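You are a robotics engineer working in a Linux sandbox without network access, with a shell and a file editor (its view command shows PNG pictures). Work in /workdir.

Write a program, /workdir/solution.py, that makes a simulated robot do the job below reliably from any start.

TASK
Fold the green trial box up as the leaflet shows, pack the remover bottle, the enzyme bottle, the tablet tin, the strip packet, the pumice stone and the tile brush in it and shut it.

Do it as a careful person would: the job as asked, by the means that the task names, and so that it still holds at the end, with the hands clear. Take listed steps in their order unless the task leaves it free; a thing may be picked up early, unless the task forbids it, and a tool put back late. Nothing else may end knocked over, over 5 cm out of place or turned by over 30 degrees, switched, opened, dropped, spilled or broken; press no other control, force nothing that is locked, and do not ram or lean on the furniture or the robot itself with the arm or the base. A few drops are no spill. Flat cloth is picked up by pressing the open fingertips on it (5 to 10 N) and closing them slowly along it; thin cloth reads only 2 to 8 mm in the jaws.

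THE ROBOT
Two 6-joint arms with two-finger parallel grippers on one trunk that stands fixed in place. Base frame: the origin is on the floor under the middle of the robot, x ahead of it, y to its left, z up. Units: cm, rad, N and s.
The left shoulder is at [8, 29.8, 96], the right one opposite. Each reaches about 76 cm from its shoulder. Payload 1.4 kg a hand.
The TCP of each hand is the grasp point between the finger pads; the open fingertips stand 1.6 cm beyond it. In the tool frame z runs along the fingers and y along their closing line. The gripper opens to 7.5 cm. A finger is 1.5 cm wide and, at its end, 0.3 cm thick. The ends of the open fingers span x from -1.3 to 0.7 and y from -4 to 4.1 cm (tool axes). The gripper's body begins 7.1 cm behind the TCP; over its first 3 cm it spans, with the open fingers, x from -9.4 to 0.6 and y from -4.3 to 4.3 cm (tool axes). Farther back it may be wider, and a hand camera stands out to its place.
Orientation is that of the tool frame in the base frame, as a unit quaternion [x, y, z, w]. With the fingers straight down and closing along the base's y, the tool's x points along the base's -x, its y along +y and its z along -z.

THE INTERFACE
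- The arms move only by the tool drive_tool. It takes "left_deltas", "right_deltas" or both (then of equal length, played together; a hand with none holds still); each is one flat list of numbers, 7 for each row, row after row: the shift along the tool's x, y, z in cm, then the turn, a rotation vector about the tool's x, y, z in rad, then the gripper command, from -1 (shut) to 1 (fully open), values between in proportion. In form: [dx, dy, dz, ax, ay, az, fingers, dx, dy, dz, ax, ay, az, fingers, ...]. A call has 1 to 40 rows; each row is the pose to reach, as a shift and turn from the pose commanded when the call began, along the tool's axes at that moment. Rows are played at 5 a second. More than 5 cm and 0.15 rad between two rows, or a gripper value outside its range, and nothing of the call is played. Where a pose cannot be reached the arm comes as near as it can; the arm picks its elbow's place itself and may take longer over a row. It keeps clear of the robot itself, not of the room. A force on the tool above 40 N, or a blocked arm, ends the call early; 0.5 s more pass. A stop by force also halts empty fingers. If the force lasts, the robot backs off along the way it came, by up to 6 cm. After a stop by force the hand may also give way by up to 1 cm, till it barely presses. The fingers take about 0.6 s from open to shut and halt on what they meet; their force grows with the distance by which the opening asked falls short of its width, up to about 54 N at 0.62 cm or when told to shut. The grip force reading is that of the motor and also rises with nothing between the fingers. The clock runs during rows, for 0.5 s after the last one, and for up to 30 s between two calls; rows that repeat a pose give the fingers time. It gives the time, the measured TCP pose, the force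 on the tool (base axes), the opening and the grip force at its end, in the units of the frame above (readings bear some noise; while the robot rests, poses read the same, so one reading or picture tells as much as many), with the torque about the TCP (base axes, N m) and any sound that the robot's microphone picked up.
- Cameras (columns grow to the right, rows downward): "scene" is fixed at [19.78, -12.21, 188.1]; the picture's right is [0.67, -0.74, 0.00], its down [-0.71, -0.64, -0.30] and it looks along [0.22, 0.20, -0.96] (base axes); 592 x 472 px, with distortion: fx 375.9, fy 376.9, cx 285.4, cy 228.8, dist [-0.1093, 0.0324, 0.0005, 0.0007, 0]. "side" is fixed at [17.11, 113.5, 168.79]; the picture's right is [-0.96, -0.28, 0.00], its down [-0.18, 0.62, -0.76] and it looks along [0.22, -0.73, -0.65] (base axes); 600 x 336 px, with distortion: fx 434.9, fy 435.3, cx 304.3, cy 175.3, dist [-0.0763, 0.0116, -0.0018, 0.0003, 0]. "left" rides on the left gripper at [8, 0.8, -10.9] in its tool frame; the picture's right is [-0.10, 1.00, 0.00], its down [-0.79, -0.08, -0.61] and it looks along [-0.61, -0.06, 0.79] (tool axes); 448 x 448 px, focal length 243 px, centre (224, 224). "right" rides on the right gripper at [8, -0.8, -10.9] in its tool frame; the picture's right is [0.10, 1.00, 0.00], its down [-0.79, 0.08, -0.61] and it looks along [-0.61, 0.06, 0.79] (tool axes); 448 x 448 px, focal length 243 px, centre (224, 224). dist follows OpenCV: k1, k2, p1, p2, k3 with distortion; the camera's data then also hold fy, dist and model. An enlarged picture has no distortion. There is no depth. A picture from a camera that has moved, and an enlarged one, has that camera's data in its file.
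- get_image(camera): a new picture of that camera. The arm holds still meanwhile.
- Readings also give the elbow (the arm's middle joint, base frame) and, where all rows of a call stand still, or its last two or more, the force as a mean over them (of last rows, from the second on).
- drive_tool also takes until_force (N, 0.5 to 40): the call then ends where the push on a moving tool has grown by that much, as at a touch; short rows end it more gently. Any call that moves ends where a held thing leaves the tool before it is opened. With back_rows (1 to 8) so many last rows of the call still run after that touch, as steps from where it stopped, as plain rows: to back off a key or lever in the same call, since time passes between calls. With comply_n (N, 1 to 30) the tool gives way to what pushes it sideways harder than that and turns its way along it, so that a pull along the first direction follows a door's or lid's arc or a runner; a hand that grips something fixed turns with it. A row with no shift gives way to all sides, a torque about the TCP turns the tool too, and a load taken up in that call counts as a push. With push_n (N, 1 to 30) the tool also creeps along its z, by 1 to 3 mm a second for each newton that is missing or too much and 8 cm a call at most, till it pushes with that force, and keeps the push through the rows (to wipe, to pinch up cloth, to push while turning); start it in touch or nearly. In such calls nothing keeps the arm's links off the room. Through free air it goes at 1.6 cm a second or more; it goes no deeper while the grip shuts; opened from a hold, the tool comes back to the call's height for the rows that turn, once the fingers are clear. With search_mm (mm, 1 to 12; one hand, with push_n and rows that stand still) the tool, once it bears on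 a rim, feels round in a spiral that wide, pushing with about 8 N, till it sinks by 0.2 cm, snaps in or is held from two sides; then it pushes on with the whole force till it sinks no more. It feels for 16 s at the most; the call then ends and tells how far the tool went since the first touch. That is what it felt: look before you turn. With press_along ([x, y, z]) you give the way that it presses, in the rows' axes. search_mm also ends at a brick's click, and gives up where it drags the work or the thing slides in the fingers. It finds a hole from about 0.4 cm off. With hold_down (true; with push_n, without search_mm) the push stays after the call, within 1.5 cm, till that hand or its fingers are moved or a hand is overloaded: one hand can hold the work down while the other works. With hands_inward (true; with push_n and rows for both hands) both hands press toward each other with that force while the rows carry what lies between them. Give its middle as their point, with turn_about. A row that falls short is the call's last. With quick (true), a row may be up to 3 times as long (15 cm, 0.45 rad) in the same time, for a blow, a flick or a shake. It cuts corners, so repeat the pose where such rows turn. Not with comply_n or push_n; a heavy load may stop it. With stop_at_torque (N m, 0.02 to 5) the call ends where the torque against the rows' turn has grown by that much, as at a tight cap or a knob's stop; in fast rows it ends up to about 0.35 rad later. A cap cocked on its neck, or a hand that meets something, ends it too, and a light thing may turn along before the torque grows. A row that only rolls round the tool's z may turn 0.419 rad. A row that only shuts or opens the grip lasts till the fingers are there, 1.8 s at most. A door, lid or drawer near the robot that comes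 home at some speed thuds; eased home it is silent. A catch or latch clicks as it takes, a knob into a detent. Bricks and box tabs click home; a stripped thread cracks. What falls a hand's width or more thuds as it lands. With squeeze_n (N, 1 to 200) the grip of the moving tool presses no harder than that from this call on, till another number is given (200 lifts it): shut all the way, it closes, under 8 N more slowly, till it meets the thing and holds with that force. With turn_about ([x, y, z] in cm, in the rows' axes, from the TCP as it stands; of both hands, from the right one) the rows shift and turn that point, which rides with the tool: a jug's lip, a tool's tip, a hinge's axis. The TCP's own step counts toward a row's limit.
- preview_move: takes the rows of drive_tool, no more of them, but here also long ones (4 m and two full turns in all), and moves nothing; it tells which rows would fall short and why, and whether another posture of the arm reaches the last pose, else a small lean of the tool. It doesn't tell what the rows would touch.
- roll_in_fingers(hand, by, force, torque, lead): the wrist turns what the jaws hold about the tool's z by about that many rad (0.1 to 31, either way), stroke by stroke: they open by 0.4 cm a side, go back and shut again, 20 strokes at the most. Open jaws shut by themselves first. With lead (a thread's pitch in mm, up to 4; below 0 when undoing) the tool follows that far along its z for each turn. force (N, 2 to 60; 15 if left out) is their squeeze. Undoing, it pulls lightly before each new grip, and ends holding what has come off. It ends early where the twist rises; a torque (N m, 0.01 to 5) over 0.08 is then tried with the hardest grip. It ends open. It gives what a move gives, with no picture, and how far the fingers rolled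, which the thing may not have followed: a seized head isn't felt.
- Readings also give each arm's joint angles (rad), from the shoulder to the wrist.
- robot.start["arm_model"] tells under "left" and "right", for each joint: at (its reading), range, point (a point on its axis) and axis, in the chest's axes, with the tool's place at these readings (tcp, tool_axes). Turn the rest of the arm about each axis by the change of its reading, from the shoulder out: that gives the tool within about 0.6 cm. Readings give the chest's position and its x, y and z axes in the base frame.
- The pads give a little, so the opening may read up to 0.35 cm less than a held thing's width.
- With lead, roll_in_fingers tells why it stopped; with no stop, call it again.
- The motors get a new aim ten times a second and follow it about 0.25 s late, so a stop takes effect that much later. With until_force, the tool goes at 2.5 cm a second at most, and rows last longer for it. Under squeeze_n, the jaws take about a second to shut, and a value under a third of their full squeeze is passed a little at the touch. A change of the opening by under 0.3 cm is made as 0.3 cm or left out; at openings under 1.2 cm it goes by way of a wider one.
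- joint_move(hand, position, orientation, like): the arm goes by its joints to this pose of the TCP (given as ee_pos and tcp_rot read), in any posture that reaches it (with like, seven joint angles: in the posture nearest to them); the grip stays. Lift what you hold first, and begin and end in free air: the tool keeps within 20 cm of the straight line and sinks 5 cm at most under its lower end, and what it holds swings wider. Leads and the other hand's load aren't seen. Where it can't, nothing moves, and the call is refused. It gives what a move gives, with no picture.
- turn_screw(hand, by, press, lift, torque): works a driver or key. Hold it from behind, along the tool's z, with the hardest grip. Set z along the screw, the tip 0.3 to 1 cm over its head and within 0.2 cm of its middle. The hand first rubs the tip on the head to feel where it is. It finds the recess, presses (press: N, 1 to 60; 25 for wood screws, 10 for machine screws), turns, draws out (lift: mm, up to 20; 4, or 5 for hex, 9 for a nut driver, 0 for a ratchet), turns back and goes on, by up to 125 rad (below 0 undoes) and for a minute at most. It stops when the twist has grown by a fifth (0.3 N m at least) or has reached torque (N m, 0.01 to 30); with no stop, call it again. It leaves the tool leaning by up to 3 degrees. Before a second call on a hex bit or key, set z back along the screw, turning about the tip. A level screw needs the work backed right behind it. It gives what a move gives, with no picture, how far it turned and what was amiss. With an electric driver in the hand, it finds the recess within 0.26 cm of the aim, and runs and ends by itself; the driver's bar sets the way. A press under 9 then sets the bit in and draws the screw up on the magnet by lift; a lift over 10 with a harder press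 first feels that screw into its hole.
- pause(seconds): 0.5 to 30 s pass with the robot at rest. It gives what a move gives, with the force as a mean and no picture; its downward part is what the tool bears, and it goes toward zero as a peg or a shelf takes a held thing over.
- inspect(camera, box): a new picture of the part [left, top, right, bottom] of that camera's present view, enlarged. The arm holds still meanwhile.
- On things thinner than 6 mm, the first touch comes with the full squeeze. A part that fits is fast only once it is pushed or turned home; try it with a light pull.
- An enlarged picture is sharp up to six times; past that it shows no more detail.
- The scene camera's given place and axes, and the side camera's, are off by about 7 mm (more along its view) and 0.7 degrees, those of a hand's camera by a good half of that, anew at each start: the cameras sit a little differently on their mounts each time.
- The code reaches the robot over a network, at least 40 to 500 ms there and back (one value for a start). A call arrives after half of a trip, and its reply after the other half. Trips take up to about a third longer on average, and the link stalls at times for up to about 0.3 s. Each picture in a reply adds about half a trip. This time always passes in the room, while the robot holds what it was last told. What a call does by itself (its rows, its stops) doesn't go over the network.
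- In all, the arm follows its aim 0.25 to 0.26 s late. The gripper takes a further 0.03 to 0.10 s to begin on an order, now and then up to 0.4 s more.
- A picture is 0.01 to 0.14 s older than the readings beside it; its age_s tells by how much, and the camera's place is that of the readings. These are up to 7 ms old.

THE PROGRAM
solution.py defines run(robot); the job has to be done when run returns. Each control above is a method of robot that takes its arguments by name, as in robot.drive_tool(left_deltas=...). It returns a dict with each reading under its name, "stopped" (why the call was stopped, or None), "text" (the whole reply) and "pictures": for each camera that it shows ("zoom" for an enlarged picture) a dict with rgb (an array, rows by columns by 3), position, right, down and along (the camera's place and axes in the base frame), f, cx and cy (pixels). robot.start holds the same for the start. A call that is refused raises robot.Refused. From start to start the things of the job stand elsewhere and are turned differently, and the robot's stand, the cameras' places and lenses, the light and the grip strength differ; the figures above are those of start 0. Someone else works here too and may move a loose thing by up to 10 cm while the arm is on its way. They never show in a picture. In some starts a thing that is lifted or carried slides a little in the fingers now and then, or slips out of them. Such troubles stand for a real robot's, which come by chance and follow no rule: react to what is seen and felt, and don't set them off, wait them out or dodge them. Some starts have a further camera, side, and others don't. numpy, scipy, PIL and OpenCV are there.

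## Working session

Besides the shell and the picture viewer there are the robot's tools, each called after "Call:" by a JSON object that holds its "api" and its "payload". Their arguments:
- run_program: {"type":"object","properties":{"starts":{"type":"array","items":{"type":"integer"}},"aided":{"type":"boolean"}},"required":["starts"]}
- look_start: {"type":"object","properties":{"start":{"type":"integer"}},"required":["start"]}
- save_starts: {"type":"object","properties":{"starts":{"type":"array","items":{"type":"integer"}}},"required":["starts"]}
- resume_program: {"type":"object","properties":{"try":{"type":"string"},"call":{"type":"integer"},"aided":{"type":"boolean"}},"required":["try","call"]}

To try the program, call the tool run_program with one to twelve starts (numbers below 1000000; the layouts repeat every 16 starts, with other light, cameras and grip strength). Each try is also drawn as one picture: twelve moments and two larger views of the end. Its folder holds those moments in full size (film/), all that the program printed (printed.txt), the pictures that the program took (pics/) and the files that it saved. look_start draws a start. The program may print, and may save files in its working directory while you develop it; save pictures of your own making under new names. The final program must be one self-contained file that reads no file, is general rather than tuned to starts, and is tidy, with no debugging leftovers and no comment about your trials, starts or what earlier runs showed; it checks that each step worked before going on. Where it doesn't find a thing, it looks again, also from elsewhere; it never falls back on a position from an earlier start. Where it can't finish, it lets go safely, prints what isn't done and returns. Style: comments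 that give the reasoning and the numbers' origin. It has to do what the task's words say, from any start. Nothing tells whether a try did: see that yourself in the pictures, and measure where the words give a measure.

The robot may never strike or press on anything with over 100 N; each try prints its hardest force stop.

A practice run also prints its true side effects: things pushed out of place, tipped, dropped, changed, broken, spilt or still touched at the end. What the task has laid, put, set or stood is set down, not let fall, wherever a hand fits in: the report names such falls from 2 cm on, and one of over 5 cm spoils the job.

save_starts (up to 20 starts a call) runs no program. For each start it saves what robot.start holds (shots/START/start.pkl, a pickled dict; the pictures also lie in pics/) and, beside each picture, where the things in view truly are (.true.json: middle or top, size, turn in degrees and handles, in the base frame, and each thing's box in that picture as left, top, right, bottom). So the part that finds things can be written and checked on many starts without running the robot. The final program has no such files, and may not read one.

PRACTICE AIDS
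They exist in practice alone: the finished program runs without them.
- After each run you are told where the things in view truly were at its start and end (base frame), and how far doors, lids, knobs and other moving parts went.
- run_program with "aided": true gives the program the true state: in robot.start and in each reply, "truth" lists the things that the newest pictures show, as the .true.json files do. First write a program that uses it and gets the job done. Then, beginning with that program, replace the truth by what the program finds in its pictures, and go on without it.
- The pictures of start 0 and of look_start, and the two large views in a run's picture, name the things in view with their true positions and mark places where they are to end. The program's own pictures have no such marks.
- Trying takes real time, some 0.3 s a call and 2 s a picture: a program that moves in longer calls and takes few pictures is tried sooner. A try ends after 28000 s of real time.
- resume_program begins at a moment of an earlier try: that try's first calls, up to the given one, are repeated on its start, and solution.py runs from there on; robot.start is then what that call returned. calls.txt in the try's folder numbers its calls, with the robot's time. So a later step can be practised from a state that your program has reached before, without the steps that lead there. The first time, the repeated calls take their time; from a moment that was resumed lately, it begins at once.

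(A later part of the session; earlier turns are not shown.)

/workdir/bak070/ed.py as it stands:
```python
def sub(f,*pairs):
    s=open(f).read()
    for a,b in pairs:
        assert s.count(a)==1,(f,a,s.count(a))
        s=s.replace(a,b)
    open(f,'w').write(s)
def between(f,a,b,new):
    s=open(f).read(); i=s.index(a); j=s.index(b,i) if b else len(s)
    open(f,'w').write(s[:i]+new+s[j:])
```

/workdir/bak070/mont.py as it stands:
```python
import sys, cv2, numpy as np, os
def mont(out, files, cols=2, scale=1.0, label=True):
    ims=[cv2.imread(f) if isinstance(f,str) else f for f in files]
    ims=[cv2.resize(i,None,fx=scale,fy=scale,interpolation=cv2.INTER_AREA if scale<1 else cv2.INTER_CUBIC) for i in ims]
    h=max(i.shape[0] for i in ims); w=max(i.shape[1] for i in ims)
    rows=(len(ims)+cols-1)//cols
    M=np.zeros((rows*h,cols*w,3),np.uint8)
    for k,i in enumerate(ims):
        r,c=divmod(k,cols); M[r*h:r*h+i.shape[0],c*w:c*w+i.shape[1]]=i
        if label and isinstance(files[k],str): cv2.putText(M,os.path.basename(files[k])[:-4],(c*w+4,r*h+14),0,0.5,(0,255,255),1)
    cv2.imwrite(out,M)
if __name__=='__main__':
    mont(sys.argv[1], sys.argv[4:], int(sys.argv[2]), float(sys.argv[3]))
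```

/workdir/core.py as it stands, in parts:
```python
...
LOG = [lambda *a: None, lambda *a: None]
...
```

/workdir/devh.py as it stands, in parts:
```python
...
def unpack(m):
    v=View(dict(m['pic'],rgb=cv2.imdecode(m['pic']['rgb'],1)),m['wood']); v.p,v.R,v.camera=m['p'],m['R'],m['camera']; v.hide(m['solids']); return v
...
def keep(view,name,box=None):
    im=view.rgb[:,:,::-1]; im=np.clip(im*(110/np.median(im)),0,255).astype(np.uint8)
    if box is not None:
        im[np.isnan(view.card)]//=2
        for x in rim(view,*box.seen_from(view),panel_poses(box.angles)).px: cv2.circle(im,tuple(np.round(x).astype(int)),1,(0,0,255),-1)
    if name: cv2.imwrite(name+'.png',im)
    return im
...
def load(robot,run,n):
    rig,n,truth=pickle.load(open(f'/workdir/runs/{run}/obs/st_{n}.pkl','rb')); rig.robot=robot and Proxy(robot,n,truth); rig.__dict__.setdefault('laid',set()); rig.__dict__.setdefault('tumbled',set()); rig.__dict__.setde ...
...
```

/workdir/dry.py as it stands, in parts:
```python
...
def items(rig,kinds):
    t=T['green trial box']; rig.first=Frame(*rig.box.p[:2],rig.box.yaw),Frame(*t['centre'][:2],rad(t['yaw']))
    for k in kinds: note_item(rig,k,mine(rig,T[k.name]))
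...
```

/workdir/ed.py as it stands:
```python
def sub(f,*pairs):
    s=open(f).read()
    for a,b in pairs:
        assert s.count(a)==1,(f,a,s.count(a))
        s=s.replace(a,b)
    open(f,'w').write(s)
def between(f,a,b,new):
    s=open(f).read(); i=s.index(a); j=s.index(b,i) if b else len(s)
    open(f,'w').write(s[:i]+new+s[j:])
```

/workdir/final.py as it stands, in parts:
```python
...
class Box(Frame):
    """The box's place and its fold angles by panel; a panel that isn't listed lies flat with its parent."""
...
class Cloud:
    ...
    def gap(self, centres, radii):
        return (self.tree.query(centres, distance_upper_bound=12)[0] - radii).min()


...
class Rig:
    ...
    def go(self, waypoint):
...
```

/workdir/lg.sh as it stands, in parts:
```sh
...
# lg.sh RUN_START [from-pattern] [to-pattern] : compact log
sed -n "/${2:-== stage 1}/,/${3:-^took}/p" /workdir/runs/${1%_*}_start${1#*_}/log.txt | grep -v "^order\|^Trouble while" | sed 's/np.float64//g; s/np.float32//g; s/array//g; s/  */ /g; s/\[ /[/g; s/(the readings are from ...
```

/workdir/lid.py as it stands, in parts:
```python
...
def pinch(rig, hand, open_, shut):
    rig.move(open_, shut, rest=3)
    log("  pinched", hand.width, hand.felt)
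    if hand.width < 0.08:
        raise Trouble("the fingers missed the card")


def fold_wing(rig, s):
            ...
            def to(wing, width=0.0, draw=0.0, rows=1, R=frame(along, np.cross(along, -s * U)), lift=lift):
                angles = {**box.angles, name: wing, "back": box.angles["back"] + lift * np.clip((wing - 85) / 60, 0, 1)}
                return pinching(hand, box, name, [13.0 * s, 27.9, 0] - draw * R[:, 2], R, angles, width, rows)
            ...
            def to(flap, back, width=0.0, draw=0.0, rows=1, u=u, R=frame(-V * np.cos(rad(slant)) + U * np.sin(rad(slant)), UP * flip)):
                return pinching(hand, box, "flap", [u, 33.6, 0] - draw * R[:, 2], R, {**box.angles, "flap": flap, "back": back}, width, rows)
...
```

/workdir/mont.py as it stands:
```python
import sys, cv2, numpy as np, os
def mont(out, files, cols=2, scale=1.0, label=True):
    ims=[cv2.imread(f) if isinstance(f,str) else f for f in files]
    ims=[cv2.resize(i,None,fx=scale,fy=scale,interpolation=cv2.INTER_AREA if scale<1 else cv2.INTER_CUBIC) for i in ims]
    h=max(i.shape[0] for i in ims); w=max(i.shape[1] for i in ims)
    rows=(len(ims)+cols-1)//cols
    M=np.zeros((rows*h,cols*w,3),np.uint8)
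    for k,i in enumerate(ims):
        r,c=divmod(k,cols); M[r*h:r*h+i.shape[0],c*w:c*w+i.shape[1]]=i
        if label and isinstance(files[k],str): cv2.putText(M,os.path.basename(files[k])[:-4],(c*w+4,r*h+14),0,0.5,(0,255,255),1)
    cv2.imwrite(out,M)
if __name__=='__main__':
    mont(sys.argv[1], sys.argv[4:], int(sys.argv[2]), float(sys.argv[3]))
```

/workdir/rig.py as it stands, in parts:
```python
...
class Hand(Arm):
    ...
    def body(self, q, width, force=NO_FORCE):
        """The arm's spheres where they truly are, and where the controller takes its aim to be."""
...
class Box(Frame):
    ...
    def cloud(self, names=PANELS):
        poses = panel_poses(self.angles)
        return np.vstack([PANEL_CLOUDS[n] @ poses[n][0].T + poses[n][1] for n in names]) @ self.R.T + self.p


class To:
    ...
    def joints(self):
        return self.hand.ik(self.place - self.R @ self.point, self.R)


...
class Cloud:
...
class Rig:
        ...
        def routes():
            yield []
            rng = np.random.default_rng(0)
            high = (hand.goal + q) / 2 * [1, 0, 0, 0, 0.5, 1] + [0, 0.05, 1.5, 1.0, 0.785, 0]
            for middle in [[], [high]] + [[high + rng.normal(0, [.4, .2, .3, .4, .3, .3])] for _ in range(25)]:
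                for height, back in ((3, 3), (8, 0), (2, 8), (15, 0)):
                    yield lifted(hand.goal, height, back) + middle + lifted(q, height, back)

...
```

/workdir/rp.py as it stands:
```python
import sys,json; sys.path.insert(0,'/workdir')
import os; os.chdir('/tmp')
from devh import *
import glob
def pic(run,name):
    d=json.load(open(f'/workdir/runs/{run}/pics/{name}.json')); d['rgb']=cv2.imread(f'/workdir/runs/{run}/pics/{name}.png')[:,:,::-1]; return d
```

```bash
cd /workdir; cat lid.py; grep -n "STEP fold the near wing" -A16 runs/070_start140/log.txt | cut -c1-200 | head -40
```

```text
from fold import *

WALL_GRIP = np.array([0, -8.8, 2.2])
LID_PLAY = 0.25


def front_grips(hand, box):
    """Ways to take the box by its double front wall: (cost, finger, place)."""
    for u, slant, flip in product((0, -4, 4), (0, 15, 30, -15), (1, -1)):
        finger = Finger(hand, box, ramp(-V, 0, slant, flip), 0.0, (0, 0, TIP))
        finger.spot = WALL_GRIP + u * U
        yield abs(u) / 8 + abs(slant) / 40, finger, finger.spot


def moved(finger, box, force=(0, 0, 0), rows=1):
    """The waypoint that puts the box there, for a finger that grips its front wall."""
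    turned, shift = panel_poses(box.angles)["base"]
    there = Finger(finger.hand, box, turned @ finger.R, 0.0, finger.point)
    return there.to(turned @ finger.spot + shift - CARD / 2 * UP, force, rows)


def take_wall(rig, finger, place):
    rig.park(finger.hand.other)
    approach(rig, finger.to(place + 7 * UP, width=4.5))
    rig.move(finger.to(place, width=4.5), finger.to(place, rows=5), rest=4, squeeze_n=35)
    log("  wall", finger.hand.name, finger.where() - place, finger.hand.width)
    rig.holder, finger.spot = finger, place
    if not 0.6 < finger.hand.width < 1.3:
        raise Trouble("the fingers missed the front wall")
    follow_grip(rig)


def follow_grip(rig):
    """The box goes where the hand that grips its wall goes."""
    finger = rig.holder
    p, R = finger.hand.now()
    along, (turned, shift) = R @ finger.R.T @ U, panel_poses(rig.box.angles)["base"]
    yaw = np.arctan2(along[1], along[0])
    rig.box.place(*(p + R @ finger.point - turn(UP, yaw) @ (turned @ finger.spot + shift))[:2], yaw)


def leave_wall(rig):
    finger, rig.holder = rig.holder, None
    rig.move(finger.to(finger.spot, rows=3), finger.to(finger.spot, width=3.5, rows=3), finger.to(finger.spot + 7 * UP, width=3.5), squeeze_n=200)


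def shift_box(rig, target, later=()):
    """The right hand puts the box there by its front wall and keeps it so; its grip is to serve for the later places too."""
    def options():
        for cost, finger, place in front_grips(rig.right, rig.box):
            yield cost, (finger, place), [finger.to(place + 7 * UP), *(moved(finger, b, -10 * UP) for b in (rig.box, target, *later))]
    if not rig.holder:
        take_wall(rig, *chosen(Site(rig.obstacles.values()).choose(options()), "take the front wall"))
    if apart(rig.box, target) > 2 or rig.box.angles.get("base", 0) != target.angles.get("base", 0):
        rig.park(rig.left)
        rig.move(moved(rig.holder, rig.box, UP, 3), moved(rig.holder, target, UP), moved(rig.holder, target, -10 * UP, 4), speed=6)
        rig.box.angles["base"] = target.angles.get("base", 0)
        follow_grip(rig)


def tip_tray(rig):
    """Tip the tray up about the back crease while the lid stays on the table."""
    box = rig.box

    def tipped(finger, place, angle):
        hinge = np.array([place[0], 9.15, 0.1])
        return finger.to(hinge, -min(angle, 60) / 10 * UP, 1, turn(U, -rad(angle)) @ finger.R, point=finger.point + finger.R.T @ (hinge - place))

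    def options():
        for hand, top in product(rig.hands.values(), (85, 78, 70, 60)):
            for cost, finger, place in front_grips(hand, box):
                path = [finger.to(place + 7 * UP), *(tipped(finger, place, a) for a in (0, top / 2, top))]
                yield cost + (85 - top) / 6, (finger, place, top), path
    let_go(rig)
    finger, place, top = chosen(Site(rig.obstacles.values()).choose(options()), "tip the tray")
    log("tip", finger.hand.name, place, top)
    take_wall(rig, finger, place)
    rig.move(*(tipped(finger, place, a) for a in np.linspace(0, top, 26)), rest=15)
    peek("tipped", "back")
    rig.move(*(tipped(finger, place, a) for a in np.linspace(top, 0, 20)), finger.to(place))
    follow_grip(rig)
    box.angles["back"] = 0.33 * top
    leave_wall(rig)


def pinching(hand, box, name, point, R, angles, width, rows):
    """The waypoint of a fingertip at a point of the flat blank, once it is folded to these angles."""
    turned, shift = panel_poses(angles)[name]
    return Finger(hand, box, turned @ R, width, (0, 0, TIP)).to(turned @ point + shift, rows=rows)


def pinch(rig, hand, open_, shut):
    rig.move(open_, shut, rest=3)
    log("  pinched", hand.width, hand.felt)
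    if hand.width < 0.08:
        raise Trouble("the fingers missed the card")


def fold_wing(rig, s):
    box, hand, name = rig.box, rig.left, SIDES[s] + " wing"

    def options():
        for splay, lift in product((0, 15), (0, 15)):
            along = -V * np.cos(rad(splay)) - s * U * np.sin(rad(splay))

            def to(wing, width=0.0, draw=0.0, rows=1, R=frame(along, np.cross(along, -s * U)), lift=lift):
                angles = {**box.angles, name: wing, "back": box.angles["back"] + lift * np.clip((wing - 85) / 60, 0, 1)}
                return pinching(hand, box, name, [13.0 * s, 27.9, 0] - draw * R[:, 2], R, angles, width, rows)
            yield splay / 30 + lift / 40, to, [to(start, 4.5, 5), to(start), to(75), to(top), to(85, 2, 5)]
    observe(rig, "back")
    start, top = box.angles.get(name, 0), 154
    to = chosen(Site(rig.obstacles.values(), other=rig.right.body_now()).choose(options()), f"fold the {name}")
    rig.go(to(start, 4.5, 5))
    pinch(rig, hand, to(start, 4.5), to(start, rows=4))
    rig.move(*(to(a) for a in np.linspace(start, top, 16)), rest=5)
    rig.pause(8)
    peek("held", name)
    rig.move(*(to(a) for a in np.linspace(top - 8, 92, 7)), to(92, 2.6, rows=3), to(92, 2.6, 6))
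    box.angles[name] = 89


def fold_flap(rig):
    box, hand = rig.box, rig.left

    def options():
        for u, slant, flip, low in product((0, -4, 4), (0, 20, 40), (1, -1), (45, 32)):
            def to(flap, back, width=0.0, draw=0.0, rows=1, u=u, R=frame(-V * np.cos(rad(slant)) + U * np.sin(rad(slant)), UP * flip)):
                return pinching(hand, box, "flap", [u, 33.6, 0] - draw * R[:, 2], R, {**box.angles, "flap": flap, "back": back}, width, rows)
            path = [to(start, rest, 4.5, 6), to(start, rest), to(60, (rest + low) / 2), to(125, low), to(72, rest, 3, 6)]
            yield slant / 80 + (50 - low) / 30 + abs(u) / 10, (to, low), path
    observe(rig, "back")
    start, rest = box.angles.get("flap", 0), box.angles["back"]
    to, low = chosen(Site(rig.obstacles.values(), other=rig.right.body_now()).choose(options()), "fold the flap")
    rig.go(to(start, rest, 4.5, 6))
    pinch(rig, hand, to(start, rest, 4.5), to(start, rest, rows=4))
    rig.move(*(to(*angles) for angles in np.linspace((start, rest), (125, low), 20)), rest=15)
    peek("held", "flap")
    rig.move(*(to(*angles) for angles in np.linspace((118, low), (72, rest), 7)), to(72, rest, 3, rows=3), to(72, rest, 3, 6))
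    box.angles["flap"] = 69


def outside(name, v, off=0.0, **angles):
    """A point on the outer face of the back wall, lid or flap."""
    turned, shift = panel_poses({"back": 90, **angles})[name]
    return turned @ [0, v, -CARD / 2 - off] + shift


def miss(waypoint, box):
    p, R = waypoint.hand.now()
    return box.R.T @ (p + R @ waypoint.point - waypoint.place)


def shut_lid(rig):
    box, left, right = rig.box, rig.left, rig.right
    now = box.angles["back"], box.angles.get("lid", 0)
    course = [(45, 5, 29, 0.5), (60, 15, 28, 1), (72, 28, 26, 1.5), (81, 42, 24, 2), (87, 52, 23, 2.5), (90, 58, 22.5, 3)]
    course = [c for c in course[:-1] if c[0] + c[1] > sum(now) + 8] + course[-1:]
    course.insert(0, (*now, course[0][2] + 0.5, 0))
    stop, rest = np.array([0, 9.6, 4.3]), np.array([0, -8.0, 6.1])

    def pushers():
        for lean, slant, flip in product((60, 50), (0, 15, 30), (1, -1)):
            finger = Finger(left, box, ramp(V, lean, slant, flip), 0.0, (-0.1, 0, TIP))

            def to(back, lid, v, force, off=0.0, draw=0.0, finger=finger):
                normal = panel_poses({"back": back, "lid": lid})["lid"][0] @ UP
                return finger.to(outside("lid", v + draw, 0.3 + off, back=back, lid=lid), force * normal, 4)
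            path = [to(*course[0], 2.5, 6), to(*course[0], 2.5), *(to(*c) for c in course), finger.to(stop, -6 * V)]
            yield slant / 30 + (60 - lean) / 20, (finger, to), path

    def jaws():
        for slant, flip in product((0, 15, 30), (1, -1)):
            def to(lid, flap, force=(0, 0, 0), shift=(0, 0, 0), lean=None, width=None, depth=2.8, rows=3, slant=slant, flip=flip):
                upper, lower = outside("lid", 31.74 - 2.7, lid=lid), outside("flap", 31.74 + depth, lid=lid, flap=flap)
                _, dv, dz = upper - lower
                width = width or np.hypot(dv, dz)
                R = ramp(-V, np.degrees(np.arctan2(dz, dv)) if lean is None else lean, slant, flip)
                finger = Finger(right, box, R, width, (-0.1, pad_side(R, V) * width / 2, TIP))
                return finger.to(upper + shift, force, rows)
            yield slant / 30, to, [to(50, 70, lean=20, width=7.5), to(64, 70), to(66, 112, 5 * V), to(80, 110, 5 * V), to(90, 90, -8 * UP, lean=-6, width=7.5)]
    site = Site(rig.obstacles.values())
    (back, push), vee = chosen(site.choose(pushers()), "lift the lid"), chosen(site.choose(jaws()), "tuck the flap in")
    front = Finger(right, box, frame((0, np.sin(rad(48)), -np.cos(rad(48))), U), 6.0, (-0.1, 0, TIP))
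    rig.park(left)
    approach(rig, front.to(rest + 4 * UP))
    rig.move(front.to(rest + 0.5 * UP), front.to(rest, -10 * UP, 5))
    rig.holder, front.spot = front, rest
    rig.go(push(*course[0], 2.5, 6))
    rig.move(push(*course[0], 2.5), *(push(*c) for c in course))
    log("  down", left.felt, back.where() - outside("lid", 22.5, 0.3, lid=58))
    if miss(push(*course[-1]), box)[2] > 0.9:
        raise Trouble("the wings have caught on the sides")
    rig.move(front.to(rest, rows=3), front.to(rest - 6 * V + 1.5 * UP))
    box.angles.update(back=90, lid=58)
    rig.holder, back.spot = back, back.where()
    peek("shut", "back", "lid", "flap")
    rig.go(vee(46, 70, lean=20, width=7.5))
    rig.move(vee(63, 70, -1.5 * UP, lean=20, width=7.5, rows=8))
    rig.move(back.to(back.where() + (0, 2, 1)), back.to((0, 11.5, 8)), back.to(stop + 1.5 * V), back.to(stop, -2 * V, 4))
    log("  backed", back.where() - stop, miss(vee(63, 70, lean=20, width=7.5), box))
    peek("shut", "back", "lid", "flap")
    rig.move(vee(64, 60, -1.5 * UP), *(vee(64, f, (f - 60) / 52 * 3 * V - 1.5 * UP) for f in (80, 96, 112)), back.to(stop, -2 * V, 3), back.to(stop, -4 * V, 9))
    trim = np.zeros(3)
    for _ in range(3):
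        error = miss(vee(64, 112, shift=(back.where() - stop) * V), box) * (V + UP)
        log("  folded", error, back.where() - stop, right.felt, left.felt)
        peek("shut", "back", "lid", "flap")
        if np.abs(error).max() < 0.35:
            break
        trim -= error
        rig.move(vee(64, 112, 3 * V - 1.5 * UP, trim))
    rig.move(vee(79, 112, 3 * V - 2.5 * UP, trim, rows=8))
    log("  entered", miss(vee(79, 112), box), right.felt)
    peek("shut", "back", "lid", "flap")
    if miss(vee(79, 112), box)[2] > 0.8:
        raise Trouble("the flap has caught on the front wall")
    rig.move(vee(79, 95, V - 3 * UP, trim, depth=2), vee(79, 70, -3 * UP, trim, depth=1.2), vee(80, 90, -3 * UP, lean=-6, width=7.5, rows=8), back.to(stop, -2 * V, 5))
    log("  free", miss(vee(80, 90, lean=-6, width=7.5), box), right.felt)
    rig.move(vee(90, 90, -5 * UP, lean=-6, width=7.5, rows=10), rest=10)
    rig.ajar = miss(vee(90, 90, lean=-6, width=7.5), box)[2] > LID_PLAY
    log("  pressed", miss(vee(90, 90, lean=-6, width=7.5), box), right.felt)
    peek("shut", "back", "lid", "flap")
    rig.holder = None
    rig.move(vee(90, 90, lean=-6, width=7.5), vee(90, 90, shift=6 * UP, lean=-6, width=7.5, rows=8), back.to(stop, rows=2), back.to(stop + 3 * V + 2 * UP))
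    box.angles.update(back=90, lid=92, flap=88)
    rig.park(left)
    rig.park(right)


def press_lid(rig):
    """Press home a lid whose flap is in."""
    spot = np.array([0, -5.4, 5.0])

    def options():
        for hand, azimuth, tilt, spin in product(rig.hands.values(), range(0, 360, 45), (0, 15), (-90, 0, 90)):
            finger = Finger(hand, rig.box, leaning(azimuth, tilt, spin))
            yield tilt / 30, finger, [finger.to(spot + 7 * UP), finger.to(spot, -12 * UP)]
    finger = chosen(Site(rig.obstacles.values()).choose(options()), "press the lid")
    approach(rig, finger.to(spot + 7 * UP))
    rig.move(finger.to(spot + 3 * UP), finger.to(spot, -12 * UP, 10), rest=10)
    rig.ajar = finger.where()[2] > outside("lid", 29, lid=90)[2] + LID_PLAY
    log("  pressed", finger.where() - spot, finger.hand.felt)
    rig.move(finger.to(spot, rows=3), finger.to(spot + 7 * UP))
    rig.box.angles.update(back=90, lid=92, flap=88)
    rig.park(finger.hand)
182:STEP fold the near wing @262 t705 21:51
183-  observe 0 ['scene', 'left'] 208 [1.  0.9] [0.1  0.15] 381.3 [-0.01 -0.02] -0.0
184-  [264 t705] est [39.55 -4.04] 30.6 {'back': 19} err None TRUE 
185-PLAN fold the near wing -0.5 2.2
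186-  pinched 0.0 [-7.4   4.91 10.24]
187-Trouble while trying to fold the near wing: the fingers missed the card
188-TROUBLE the fingers missed the card
189-  observe 0 ['scene'] 99 [0.99] [0.23 0.2 ] 2.3 [ 1.24 -1.78] -2.9
190-  [272 t738] est [40.79 -5.83] 27.7 {'nwing': 4} err None TRUE 
191:STEP fold the near wing @272 t738 21:53
192-PLAN take the front wall 0.0 5.4
193-  observe 0 ['scene', 'right'] 185 [0.61 0.98] [0.14 0.09] inf [-0.13  0.35] -0.2
194-  [275 t743] est [40.67 -5.47] 27.5 {} err None TRUE 
195-  wall right [-0.21 -0.09 -0.08] 0.88
196-  observe 0 ['scene'] 82 [1.] [0.22 0.29] 168.2 [-0.02  0.31] -0.4
197-  [278 t751] est [39.72 -4.88] 29.7 {'back': 22} err None TRUE 
198-PLAN fold the near wing 0.0 2.1
199-  pinched 0.2 [-0.48  0.02  0.79]
200-  observe 0 ['scene', 'left'] 185 [1.   0.72] [0.16 0.16] 19.1 [-0.1   0.47] 0.8
201-  [286 t787] est [39.62 -4.41] 30.5 {'nwing': 90} err None TRUE 
202-STEP fold the flap @286 t787 21:55
203-  observe 0 ['scene'] 66 [1.] [0.2  0.31] 63.7 [0.19 0.41] -0.5
204-  observe 1 ['scene', 'side'] 101 [1. 1.] [0.18 0.17] 132.8 [0.25 0.38] -0.4
205-  [290 t799] est [39.23  1.8 ] 5.7 {'back': 22} err None TRUE 
206-PLAN fold the flap -0.8 3.0
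207-  pinched 0.2 [ 0.3   1.03 -0.3 ]
```

```bash
cd /workdir; for r in runs/068_start* runs/069_start* runs/070_start*; do echo $r $(grep -B1 -A1 "PLAN fold the \(near\|far\) wing" $r/log.txt | sed 's/.*est \[[^]]*\]//; s/err.*TRUE//; s/PLAN fold the//; s/\(far\|near\|front\|top\|inner\|[fn][BF]E\)=[-0-9]*//g' | tr '\n' ' ' | tr -s ' '); done | cut -c6-250; for s in 147 152 153; do grep -c . runs/071_start$s/calls.txt; done
```

```text
068_start0 28.8 {'back': 27} far wing 0.0 8.7 pinched 0.19 [-0.04 0.26 1.51] -- 29.1 {'back': 25} fwing=88 flap=-9 near wing 0.0 5.9 pinched 0.22 [-0.18 -0.35 1.29]
068_start1 29.0 {'back': 26} far wing 0.0 5.5 pinched 0.2 [0.02 0.88 1.42] -- 30.3 {'back': 26} fwing=92 flap=-8 near wing 0.0 7.4 pinched 0.2 [-0.97 0.26 1.31]
068_start10 28.2 {'back': 24} far wing 0.0 5.2 pinched 0.19 [-0.21 -0.07 0.88] -- 29.7 {'back': 24} fwing=89 near wing 0.0 6.2 pinched 0.19 [-0.16 0.3 1.26]
068_start11 29.3 {'back': 26} far wing 0.0 5.8 pinched 0.23 [-0.07 0.14 0.93] -- 29.3 {'back': 24} fwing=90 flap=-10 near wing 0.0 6.0 pinched 0.23 [-0.8 -0.07 1.49]
068_start12 29.1 {'back': 27} far wing 0.0 7.9 pinched 0.2 [-0.21 0.05 0.95] -- 30.0 {'back': 27} fwing=88 near wing 0.0 8.0 pinched 0.2 [-0.4 -0.26 1.17]
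068_start13 28.9 {'back': 27} far wing 0.0 7.5 pinched 0.21 [0.2 0.53 1.2 ] -- 29.2 {'back': 26} fwing=88 flap=-9 near wing 0.0 6.5 pinched 0.21 [-0.1 0.03 0.8 ]
068_start15 29.1 {'back': 29} far wing 0.0 6.3 pinched 0.21 [-0.35 0.03 1.14] -- 28.9 {'back': 25} fwing=87 flap=-7 near wing 0.0 6.4 pinched 0.0 [-0.93 0.36 1.96] -- 30.3 {'back': 31} near wing 0.0 9.0 pinched 0.21 [-0.88 -0.15 1.09]
068_start2 29.0 {'back': 28} far wing 0.0 4.1 pinched 0.22 [-0.03 0.22 1.14] -- 29.7 {'back': 26} fwing=92 flap=-8 near wing 0.0 7.8 pinched 0.22 [-0.7 0.16 1.31]
068_start4 29.0 {'back': 27} far wing 0.0 5.1 pinched 0.21 [-0.33 1.01 1.14] -- 28.8 {'back': 26} fwing=92 flap=-9 near wing 0.0 7.2 pinched 0.21 [-0.66 -0.14 1.29]
068_start7 28.9 {'back': 27} far wing 0.0 6.1 pinched 0.2 [-0.17 0.24 0.87] -- 29.3 {'back': 26} fwing=90 flap=-9 near wing 0.0 7.2 pinched 0.2 [-0.66 -0.15 1.08]
068_start8 29.6 {'back': 26} lid=-2 far wing 0.0 5.2 pinched 0.2 [-0.12 1.19 1.17] -- 30.2 {'back': 25} fwing=91 flap=-10 near wing 0.0 6.6 pinched 0.2 [-0.56 -0.27 1.08]
068_start9 28.7 {'back': 28} far wing 0.0 6.8 pinched 0.2 [ 0.03 -0.03 0.82] -- 29.6 {'back': 28} fwing=90 flap=-10 near wing 0.0 8.7 pinched 0.2 [-0.43 -0.16 0.78]
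069_start112 29.2 {'back': 26} far wing 0.0 7.1 pinched 0.2 [-0.1 0.92 1.51] -- 29.9 {'back': 26} near wing 0.0 6.5 pinched 0.2 [ 0.02 -0.23 1.24]
069_start114 28.6 {'back': 27} far wing 0.0 4.4 pinched 0.22 [-0.19 0.2 1.29] -- 29.2 {'back': 28} near wing 0.0 8.5 pinched 0.22 [-0.35 -0.01 1.21]
069_start115 28.7 {'back': 25} far wing 0.0 4.8 pinched 0.2 [-0.13 0.3 1.3 ] -- 29.5 {'back': 24} near wing 0.0 5.7 pinched 0.2 [-0.47 0.2 1.31]
069_start116
069_start117 29.2 {'back': 27} far wing 0.0 6.5 pinched 0.19 [0.22 0.5 1.11] -- 29.1 {'back': 28} near wing 0.0 7.9 pinched 0.19 [-0.65 0.06 1.34]
069_start118 28.4 {'back': 27} far wing 0.0 5.3 pinched 0.2 [-0.13 0.56 0.93] -- 29.9 {'back': 26} near wing 0.0 8.1 pinched 0.2 [-0.33 -0.19 1.04]
069_start121 28.0 {'back': 26} far wing 0.0 5.4 pinched 0.23 [-0.14 0.43 1.29] -- 29.6 {'back': 25} near wing 0.0 6.4 pinched 0.19 [-0.97 0.06 1.35]
069_start122 28.5 {'back': 26} far wing 0.0 5.4 pinched 0.2 [-0.02 0.02 1. ] -- 28.5 {'back': 25} near wing 0.0 6.9 pinched 0.2 [-0.36 -0.12 1.09]
069_start123 29.4 {'back': 24} far wing 0.0 5.6 pinched 0.22 [-0.36 -0.25 1.09] -- 30.6 {'back': 23} near wing 0.0 5.9 pinched 0.22 [-0.18 -0.16 0.98]
069_start124
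069_start126 28.5 {'back': 27} far wing 0.0 5.8 pinched 0.2 [-0.13 1.18 1.15] -- 29.9 {'back': 25} near wing 0.0 6.6 pinched 0.2 [-0.6 -0.44 1.27]
069_start127 29.3 {'back': 25} far wing 0.0 3.9 pinched 0.18 [-0.27 0.08 1.15] -- 30.0 {'back': 24} near wing 0.0 6.0 pinched 0.18 [-0.53 -0.32 0.76]
070_start128
070_start129 28.6 {'back': 25} far wing 0.0 6.2 pinched 0.2 [-0.09 1.28 1.96] -- 29.5 {'back': 25} near wing -0.3 1.3 pinched 0.2 [-0.55 -0.18 1.3 ]
070_start130 28.7 {'back': 26} far wing 0.0 4.2 pinched 0.22 [-0.3 -0.2 1.05] -- 29.7 {'back': 25} near wing 0.0 1.5 pinched 0.22 [-0.63 -0.03 0.9 ]
070_start132 29.3 {'back': 24} far wing 0.0 5.9 pinched 0.2 [-0.37 0.18 1.03] -- 30.3 {'back': 24} near wing 0.0 1.7 pinched 0.2 [-0.37 -0.49 1.15]
070_start133 29.0 {'back': 26} far wing 0.0 5.9 pinched 0.19 [-0.04 0.43 1.17] -- 28.8 {'back': 24} near wing -0.5 3.9 pinched 0.19 [-0.62 0.24 1.14]
070_start135 28.4 {'back': 26} far wing 0.0 5.3 pinched 0.18 [0.11 0.77 1.51] -- 28.1 {'back': 24} near wing -0.5 4.2 pinched 0.18 [-0.53 -0.03 1.2 ]
070_start136 29.3 {'back': 28} far wing 0.0 6.6 pinched 0.21 [-0.09 0.53 1.15] -- 30.3 {'back': 28} near wing 0.0 3.8 pinched 0.21 [-0.63 0.06 1.37]
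070_start137 28.3 {'back': 25} far wing 0.0 5.2 pinched 0.2 [0.08 0.42 1.14] -- 29.3 {'back': 24} near wing -0.5 3.0 pinched 0.2 [-0.41 0.1 1.41]
070_start138 28.2 {'back': 29} far wing 0.0 5.7 pinched 0.19 [-0.75 0.97 1. ] -- 28.8 {'back': 30} near wing 0.0 3.9 pinched 0.19 [-0.54 -0.19 1.25]
070_start140 28.7 {'back': 22} far wing 0.0 5.0 pinched 0.2 [-0.48 0.03 1.46] -- 30.6 {'back': 19} near wing -0.5 2.2 pinched 0.0 [-7.4 4.91 10.24] -- 29.7 {'back': 22} near wing 0.0 2.1 pinched 0.2 [-0.48 0.02 0.79]
070_start141 28.5 {'back': 26} far wing 0.0 4.9 pinched 0.21 [ 0.06 -0.07 1.03] -- 29.1 {'back': 27} near wing -0.0 1.5 pinched 0.21 [-0.19 -0.15 1.12]
070_start143 28.5 {'back': 26} far wing 0.0 3.7 pinched 0.21 [-0.44 0.33 1.4 ] -- 29.2 {'back': 28} near wing 0.0 3.2 pinched 0.21 [-0.71 0.41 1.13]
420
465
465
```

```bash
cd /workdir; cat > /tmp/t3.py <<'EOF'
import sys; sys.path.insert(0,'/workdir')
from rp import *
import lid
core.LOG[0]=print
d=pickle.load(open('/workdir/runs/070_start140/obs/264.pkl','rb'))
rig=load(None,'070_start140',262); rig.box=Box(*d['box'],d['angles']); print(d['angles'])
for i,m in enumerate(d['views']): keep(unpack(m),f'/tmp/o{i}',rig.box)
lid.observe=lambda *a,**k:0
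def sw(routes,width):
    for h,stops in routes.items():
        last=h.goal; C=Cloud(rig.box.cloud()); print('route',[np.round(q,2) for q in [last]+stops])
        for q in stops:
            print([round(C.gap(*h.body(last+t*(q-last),width)[:3:2]),1) for t in np.linspace(0,1,20)]); last=q
        h.goal=h.q=h.sent=q
rig.swing=sw
def mv(*w,**k):
    for x in w:
        b=x.hand.body(x.joints(),x.width); print(x.joints(),'slack',round(b.slack,1),{n:round(Cloud(rig.box.cloud([n])).gap(b.centres,b.radii),1) for n in ('flap','lid','near wing')}, 'body',round(Cloud(rig.box.cloud()).gap(b.centres[8:],b.radii[8:]),1))
    raise SystemExit
rig.move=mv
fold_wing(rig,-1)
EOF
python /tmp/t3.py | sed 's/np.float64//g'; python mont.py /tmp/a.png 2 1.3 /tmp/o0.png /tmp/o1.png
```

```text
{'near': 90, 'near back ear': (87.12009647404017), 'near front ear': (83.89495635094293), 'far': 90, 'far back ear': (91.4316261983677), 'far front ear': (85.49848660796886), 'front': 90, 'top': 86, 'inner': 94, 'back': (19.313798168492795), 'base': 20, 'far wing': (83.89233161284562)}
PLAN fold the near wing -0.5 2.2
   travel left [ 1.98 -0.62  2.62  0.78  2.41 -0.66] vias 2 short 0.0
route [array([-0.  , -0.22,  2.05,  0.83,  0.87, -0.93]), array([ 0.  , -0.18,  1.7 ,  1.14,  0.87, -0.93]), array([ 1.97, -0.65,  2.32,  1.1 ,  2.4 , -0.67]), array([ 1.98, -0.62,  2.62,  0.78,  2.41, -0.66])]
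[(4.2), (4.5), (4.9), (5.2), (5.5), (5.9), (6.2), (6.6), (6.9), (7.3), (7.6), (7.9), (8.3), (8.6), (9.0), (9.3), (9.7), (10.0), (10.4), (10.7)]
[(10.7), (10.1), (9.3), (9.1), (8.5), (7.9), (7.2), (6.5), (5.9), (5.3), (4.7), (4.3), (4.2), (4.3), (4.5), (4.9), (5.4), (6.0), (6.6), (7.3)]
[(7.3), (7.1), (6.9), (6.7), (6.6), (6.4), (6.3), (6.1), (5.8), (5.5), (5.2), (5.0), (4.7), (4.5), (4.3), (4.1), (4.0), (3.9), (3.8), (3.8)]
[ 1.74 -0.54  2.75  0.36  2.31 -0.96] slack 3.8 {'flap': (4.3), 'lid': (3.6), 'near wing': (1.7)} body 3.9
[ 1.74 -0.54  2.75  0.36  2.31 -0.96] slack 3.8 {'flap': (4.2), 'lid': (2.9), 'near wing': (-0.5)} body 3.9
```

View /tmp/a.png

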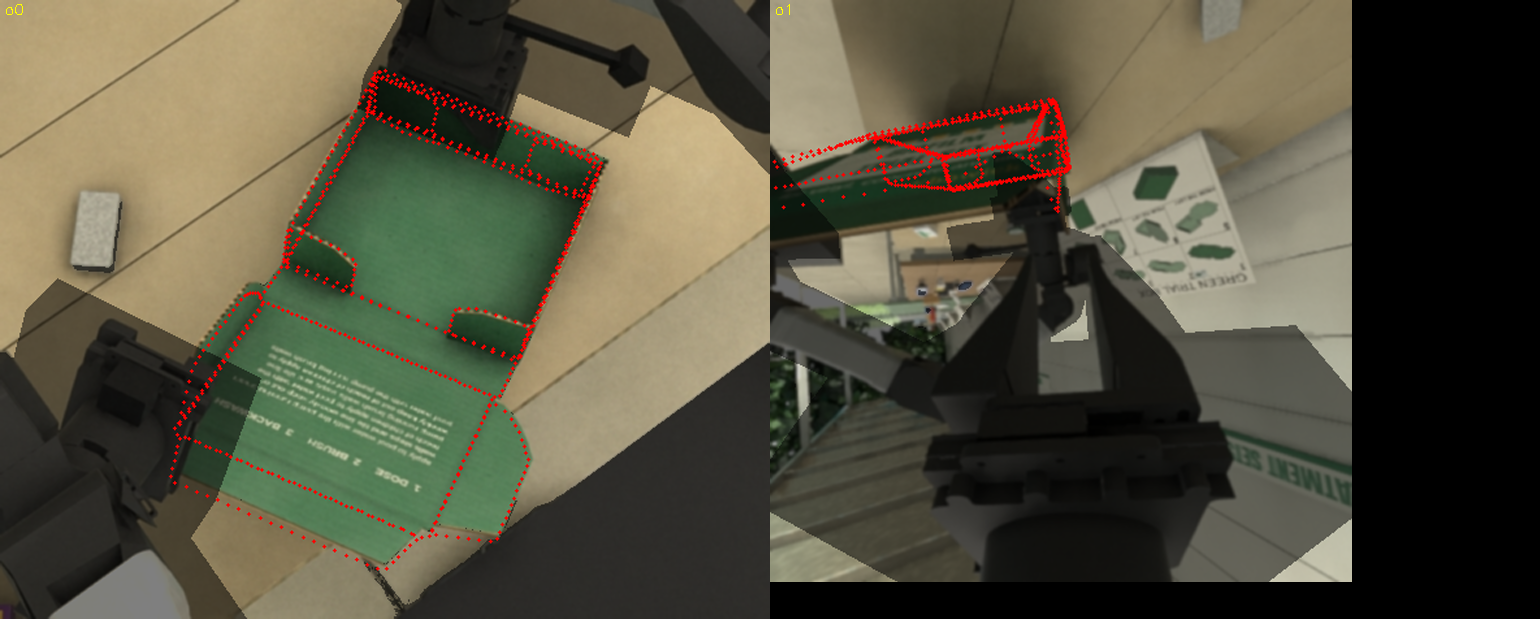

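```bash
cd /workdir; python - <<'EOF'
from ed import *
sub('lid.py',('[to(start, 4.5, 5), to(start), to(75)','[to(start, 7, 5), to(start), to(75)'),
('''    rig.go(to(start, 4.5, 5))
    pinch(rig, hand, to(start, 4.5), to(start, rows=4))''','''    rig.go(to(start, 7, 5))
    pinch(rig, hand, to(start, 7), to(start, rows=5))'''),
('path = [to(start, rest, 4.5, 6),','path = [to(start, rest, 6, 6),'),
('''    rig.go(to(start, rest, 4.5, 6))
    pinch(rig, hand, to(start, rest, 4.5), to(start, rest, rows=4))''','''    rig.go(to(start, rest, 6, 6))
    pinch(rig, hand, to(start, rest, 6), to(start, rest, rows=5))'''))
EOF
grep -n -A4 "^=fold_wing\|^=fold_flap\|^=pinch$" comments.txt | cut -c1-220; sed -n '/^@rig/,/^@calib/p' comments.txt | cut -c1-200 | sed -n '1,200p' | grep -n -i -B1 -A2 "short\|laid\|tumbled\|links_now"; cat dry.py | head -60
```

```text
302:=pinch
303-Slide the open jaws over a panel and shut them on it.
304:=fold_wing
305-Pinch a wing from the lid's end and roll it over.
306-
307-Held at 154 degrees it rests at about 89; below 85 it would land on the side's top instead of entering the box. The lid
308-may be lifted meanwhile, to keep the hand off the table.
309:=fold_flap
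310-Pinch the flap and tip it over.
311-
312-Held at 125 degrees it rests at about 70. That is short of square on purpose: it has to be sprung in as the lid comes
313-down, and then presses on the front wall and keeps the lid shut.
5->LAG_MIDDLE = np
6:Friction leaves each joint short of its aim by LAG_MIDDLE plus or minus LAG_HALF, according to the way it came (rad;
7-commanded less measured angle in slow moves). The link trails its motor by BACKLASH more, as the hand's camera shows.
8->Body = namedtuple
--
39-holder is the finger that holds the box, edge the x of the table's near edge and wood each camera's colour of the
40:table. laid names the things that have been set down properly, and tumbled those that may lie on their side. overbent
41-tells for each side whether its overbending went through, and ajar that the lid hasn't yet been felt to be home. chance
42-varies the postures that are tried.
--
55-
56:The flat far side reaches 15 cm from the box's middle, and has to stay short of the leaflet's foot.
57-=look
58-A new view, in which the robot itself is blanked out.
"""dry run of the job against a robot that is always where it is told to be: dry.py START [all]"""
import os,sys,pickle,time,glob; N=int(sys.argv[1]); os.chdir('/workdir'); sys.path.insert(0,'/workdir')
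from tr import truth; T=truth(N)
os.makedirs(f'/tmp/dry/{N}',exist_ok=True); os.chdir(f'/tmp/dry/{N}')
import devh; from devh import *
import calib,things,pack as packm
S=pickle.load(open(f'/workdir/shots/{N}/start.pkl','rb'))
import hashlib; H=hashlib.md5()
class Fake:
    start=S; Refused=KeyError
    def reply(s,**k): return {**{a:b for a,b in S.items() if a not in('arm_model','pictures')},'pictures':{}}
    def drive_tool(s,**k): H.update(repr({a:np.round(b,5).tolist() for a,b in k.items()}).encode()); return s.reply()
    pause=joint_move=reply
    def get_image(s,camera,**k): return {'pictures':{camera:S['pictures'][camera]}}
    inspect=get_image
Rig.read=lambda s,r: None
play0=Rig.play
def p(s,*a,**k):
    play0(s,*a,**k); f=sys._getframe(); names={}
    while f: names[f.f_code.co_name]=f; f=f.f_back
    least=0.88 if 'take_wall' in names else 0.2
    for n in('pick_up','transfer'):
        if n in names and 'g' in names[n].f_locals: least=names[n].f_locals['g'].width
    if 'roll_over' in names: s.clicks=2
    for h in s.hands.values(): h.felt=-h.force[:3]
    for h in s.hands.values():
        h.q=h.goal+h.way*BACKLASH; h.width=max(h.opening,least); b=h.body_now(); g=mutual_gap(b,h.other.body_now())
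        if h in a[0] and (b.slack<0 or g<1): say('DRY tight',h.name,round(b.slack,1),round(g,1),list(names)[1:4])
Rig.play=p
import __main__
def stub(f,g): f.__code__=g.__code__; f.__defaults__=g.__defaults__; f.__globals__['M']=__main__
def cal(rig,hand):
    for f in sorted(glob.glob(f'/workdir/runs/*_start{N}/st_cal.pkl')): hand.set_error(pickle.load(open(f,'rb'))['hands'][hand.name]['error'])
def items(rig,kinds):
    t=T['green trial box']; rig.first=Frame(*rig.box.p[:2],rig.box.yaw),Frame(*t['centre'][:2],rad(t['yaw']))
    for k in kinds: note_item(rig,k,mine(rig,T[k.name]))
def obs(rig,*free):
    for n in free:
        rig.box.angles.setdefault(n,0)
        if n in('far','near') and n==free[0] and rig.box.angles[n]<13: rig.box.angles[n]=18
    return 0
stub(calib.observe,lambda rig,*free,way=None:M.obs(rig,*free)); stub(calib.survey,lambda rig,hand:M.cal(rig,hand)); stub(things.find_items,lambda rig,kinds:M.items(rig,kinds))
stub(packm.look_at_item,lambda rig,view,kind:True); devh.save=lambda rig:None
t=time.time(); guard(lambda r:play(Rig(Proxy(r))))(Fake())
print('hash',H.hexdigest())
L=open('log.txt').read().splitlines()
if len(sys.argv)>2: print('\n'.join(l[:200] for l in L if not l.startswith(('  ','STEP'))))
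else:
    print(N,' '.join((l.split()[-3][:5]+':' if float(l.split()[-1])<1 or float(l.split()[-2])<-4 else '')+('%s/%s'%tuple(l.split()[-2:]) if float(l.split()[-1])<1 or float(l.split()[-2])<-4 else '.') for l in L if l.startswith('PLAN')),'%.0fs'%(time.time()-t))
    print(''.join('    '+l[:170]+'\n' for l in L if l.startswith(('EXC','DRY','FAIL','TROU','aside','plan','   travel'))),end='')
```

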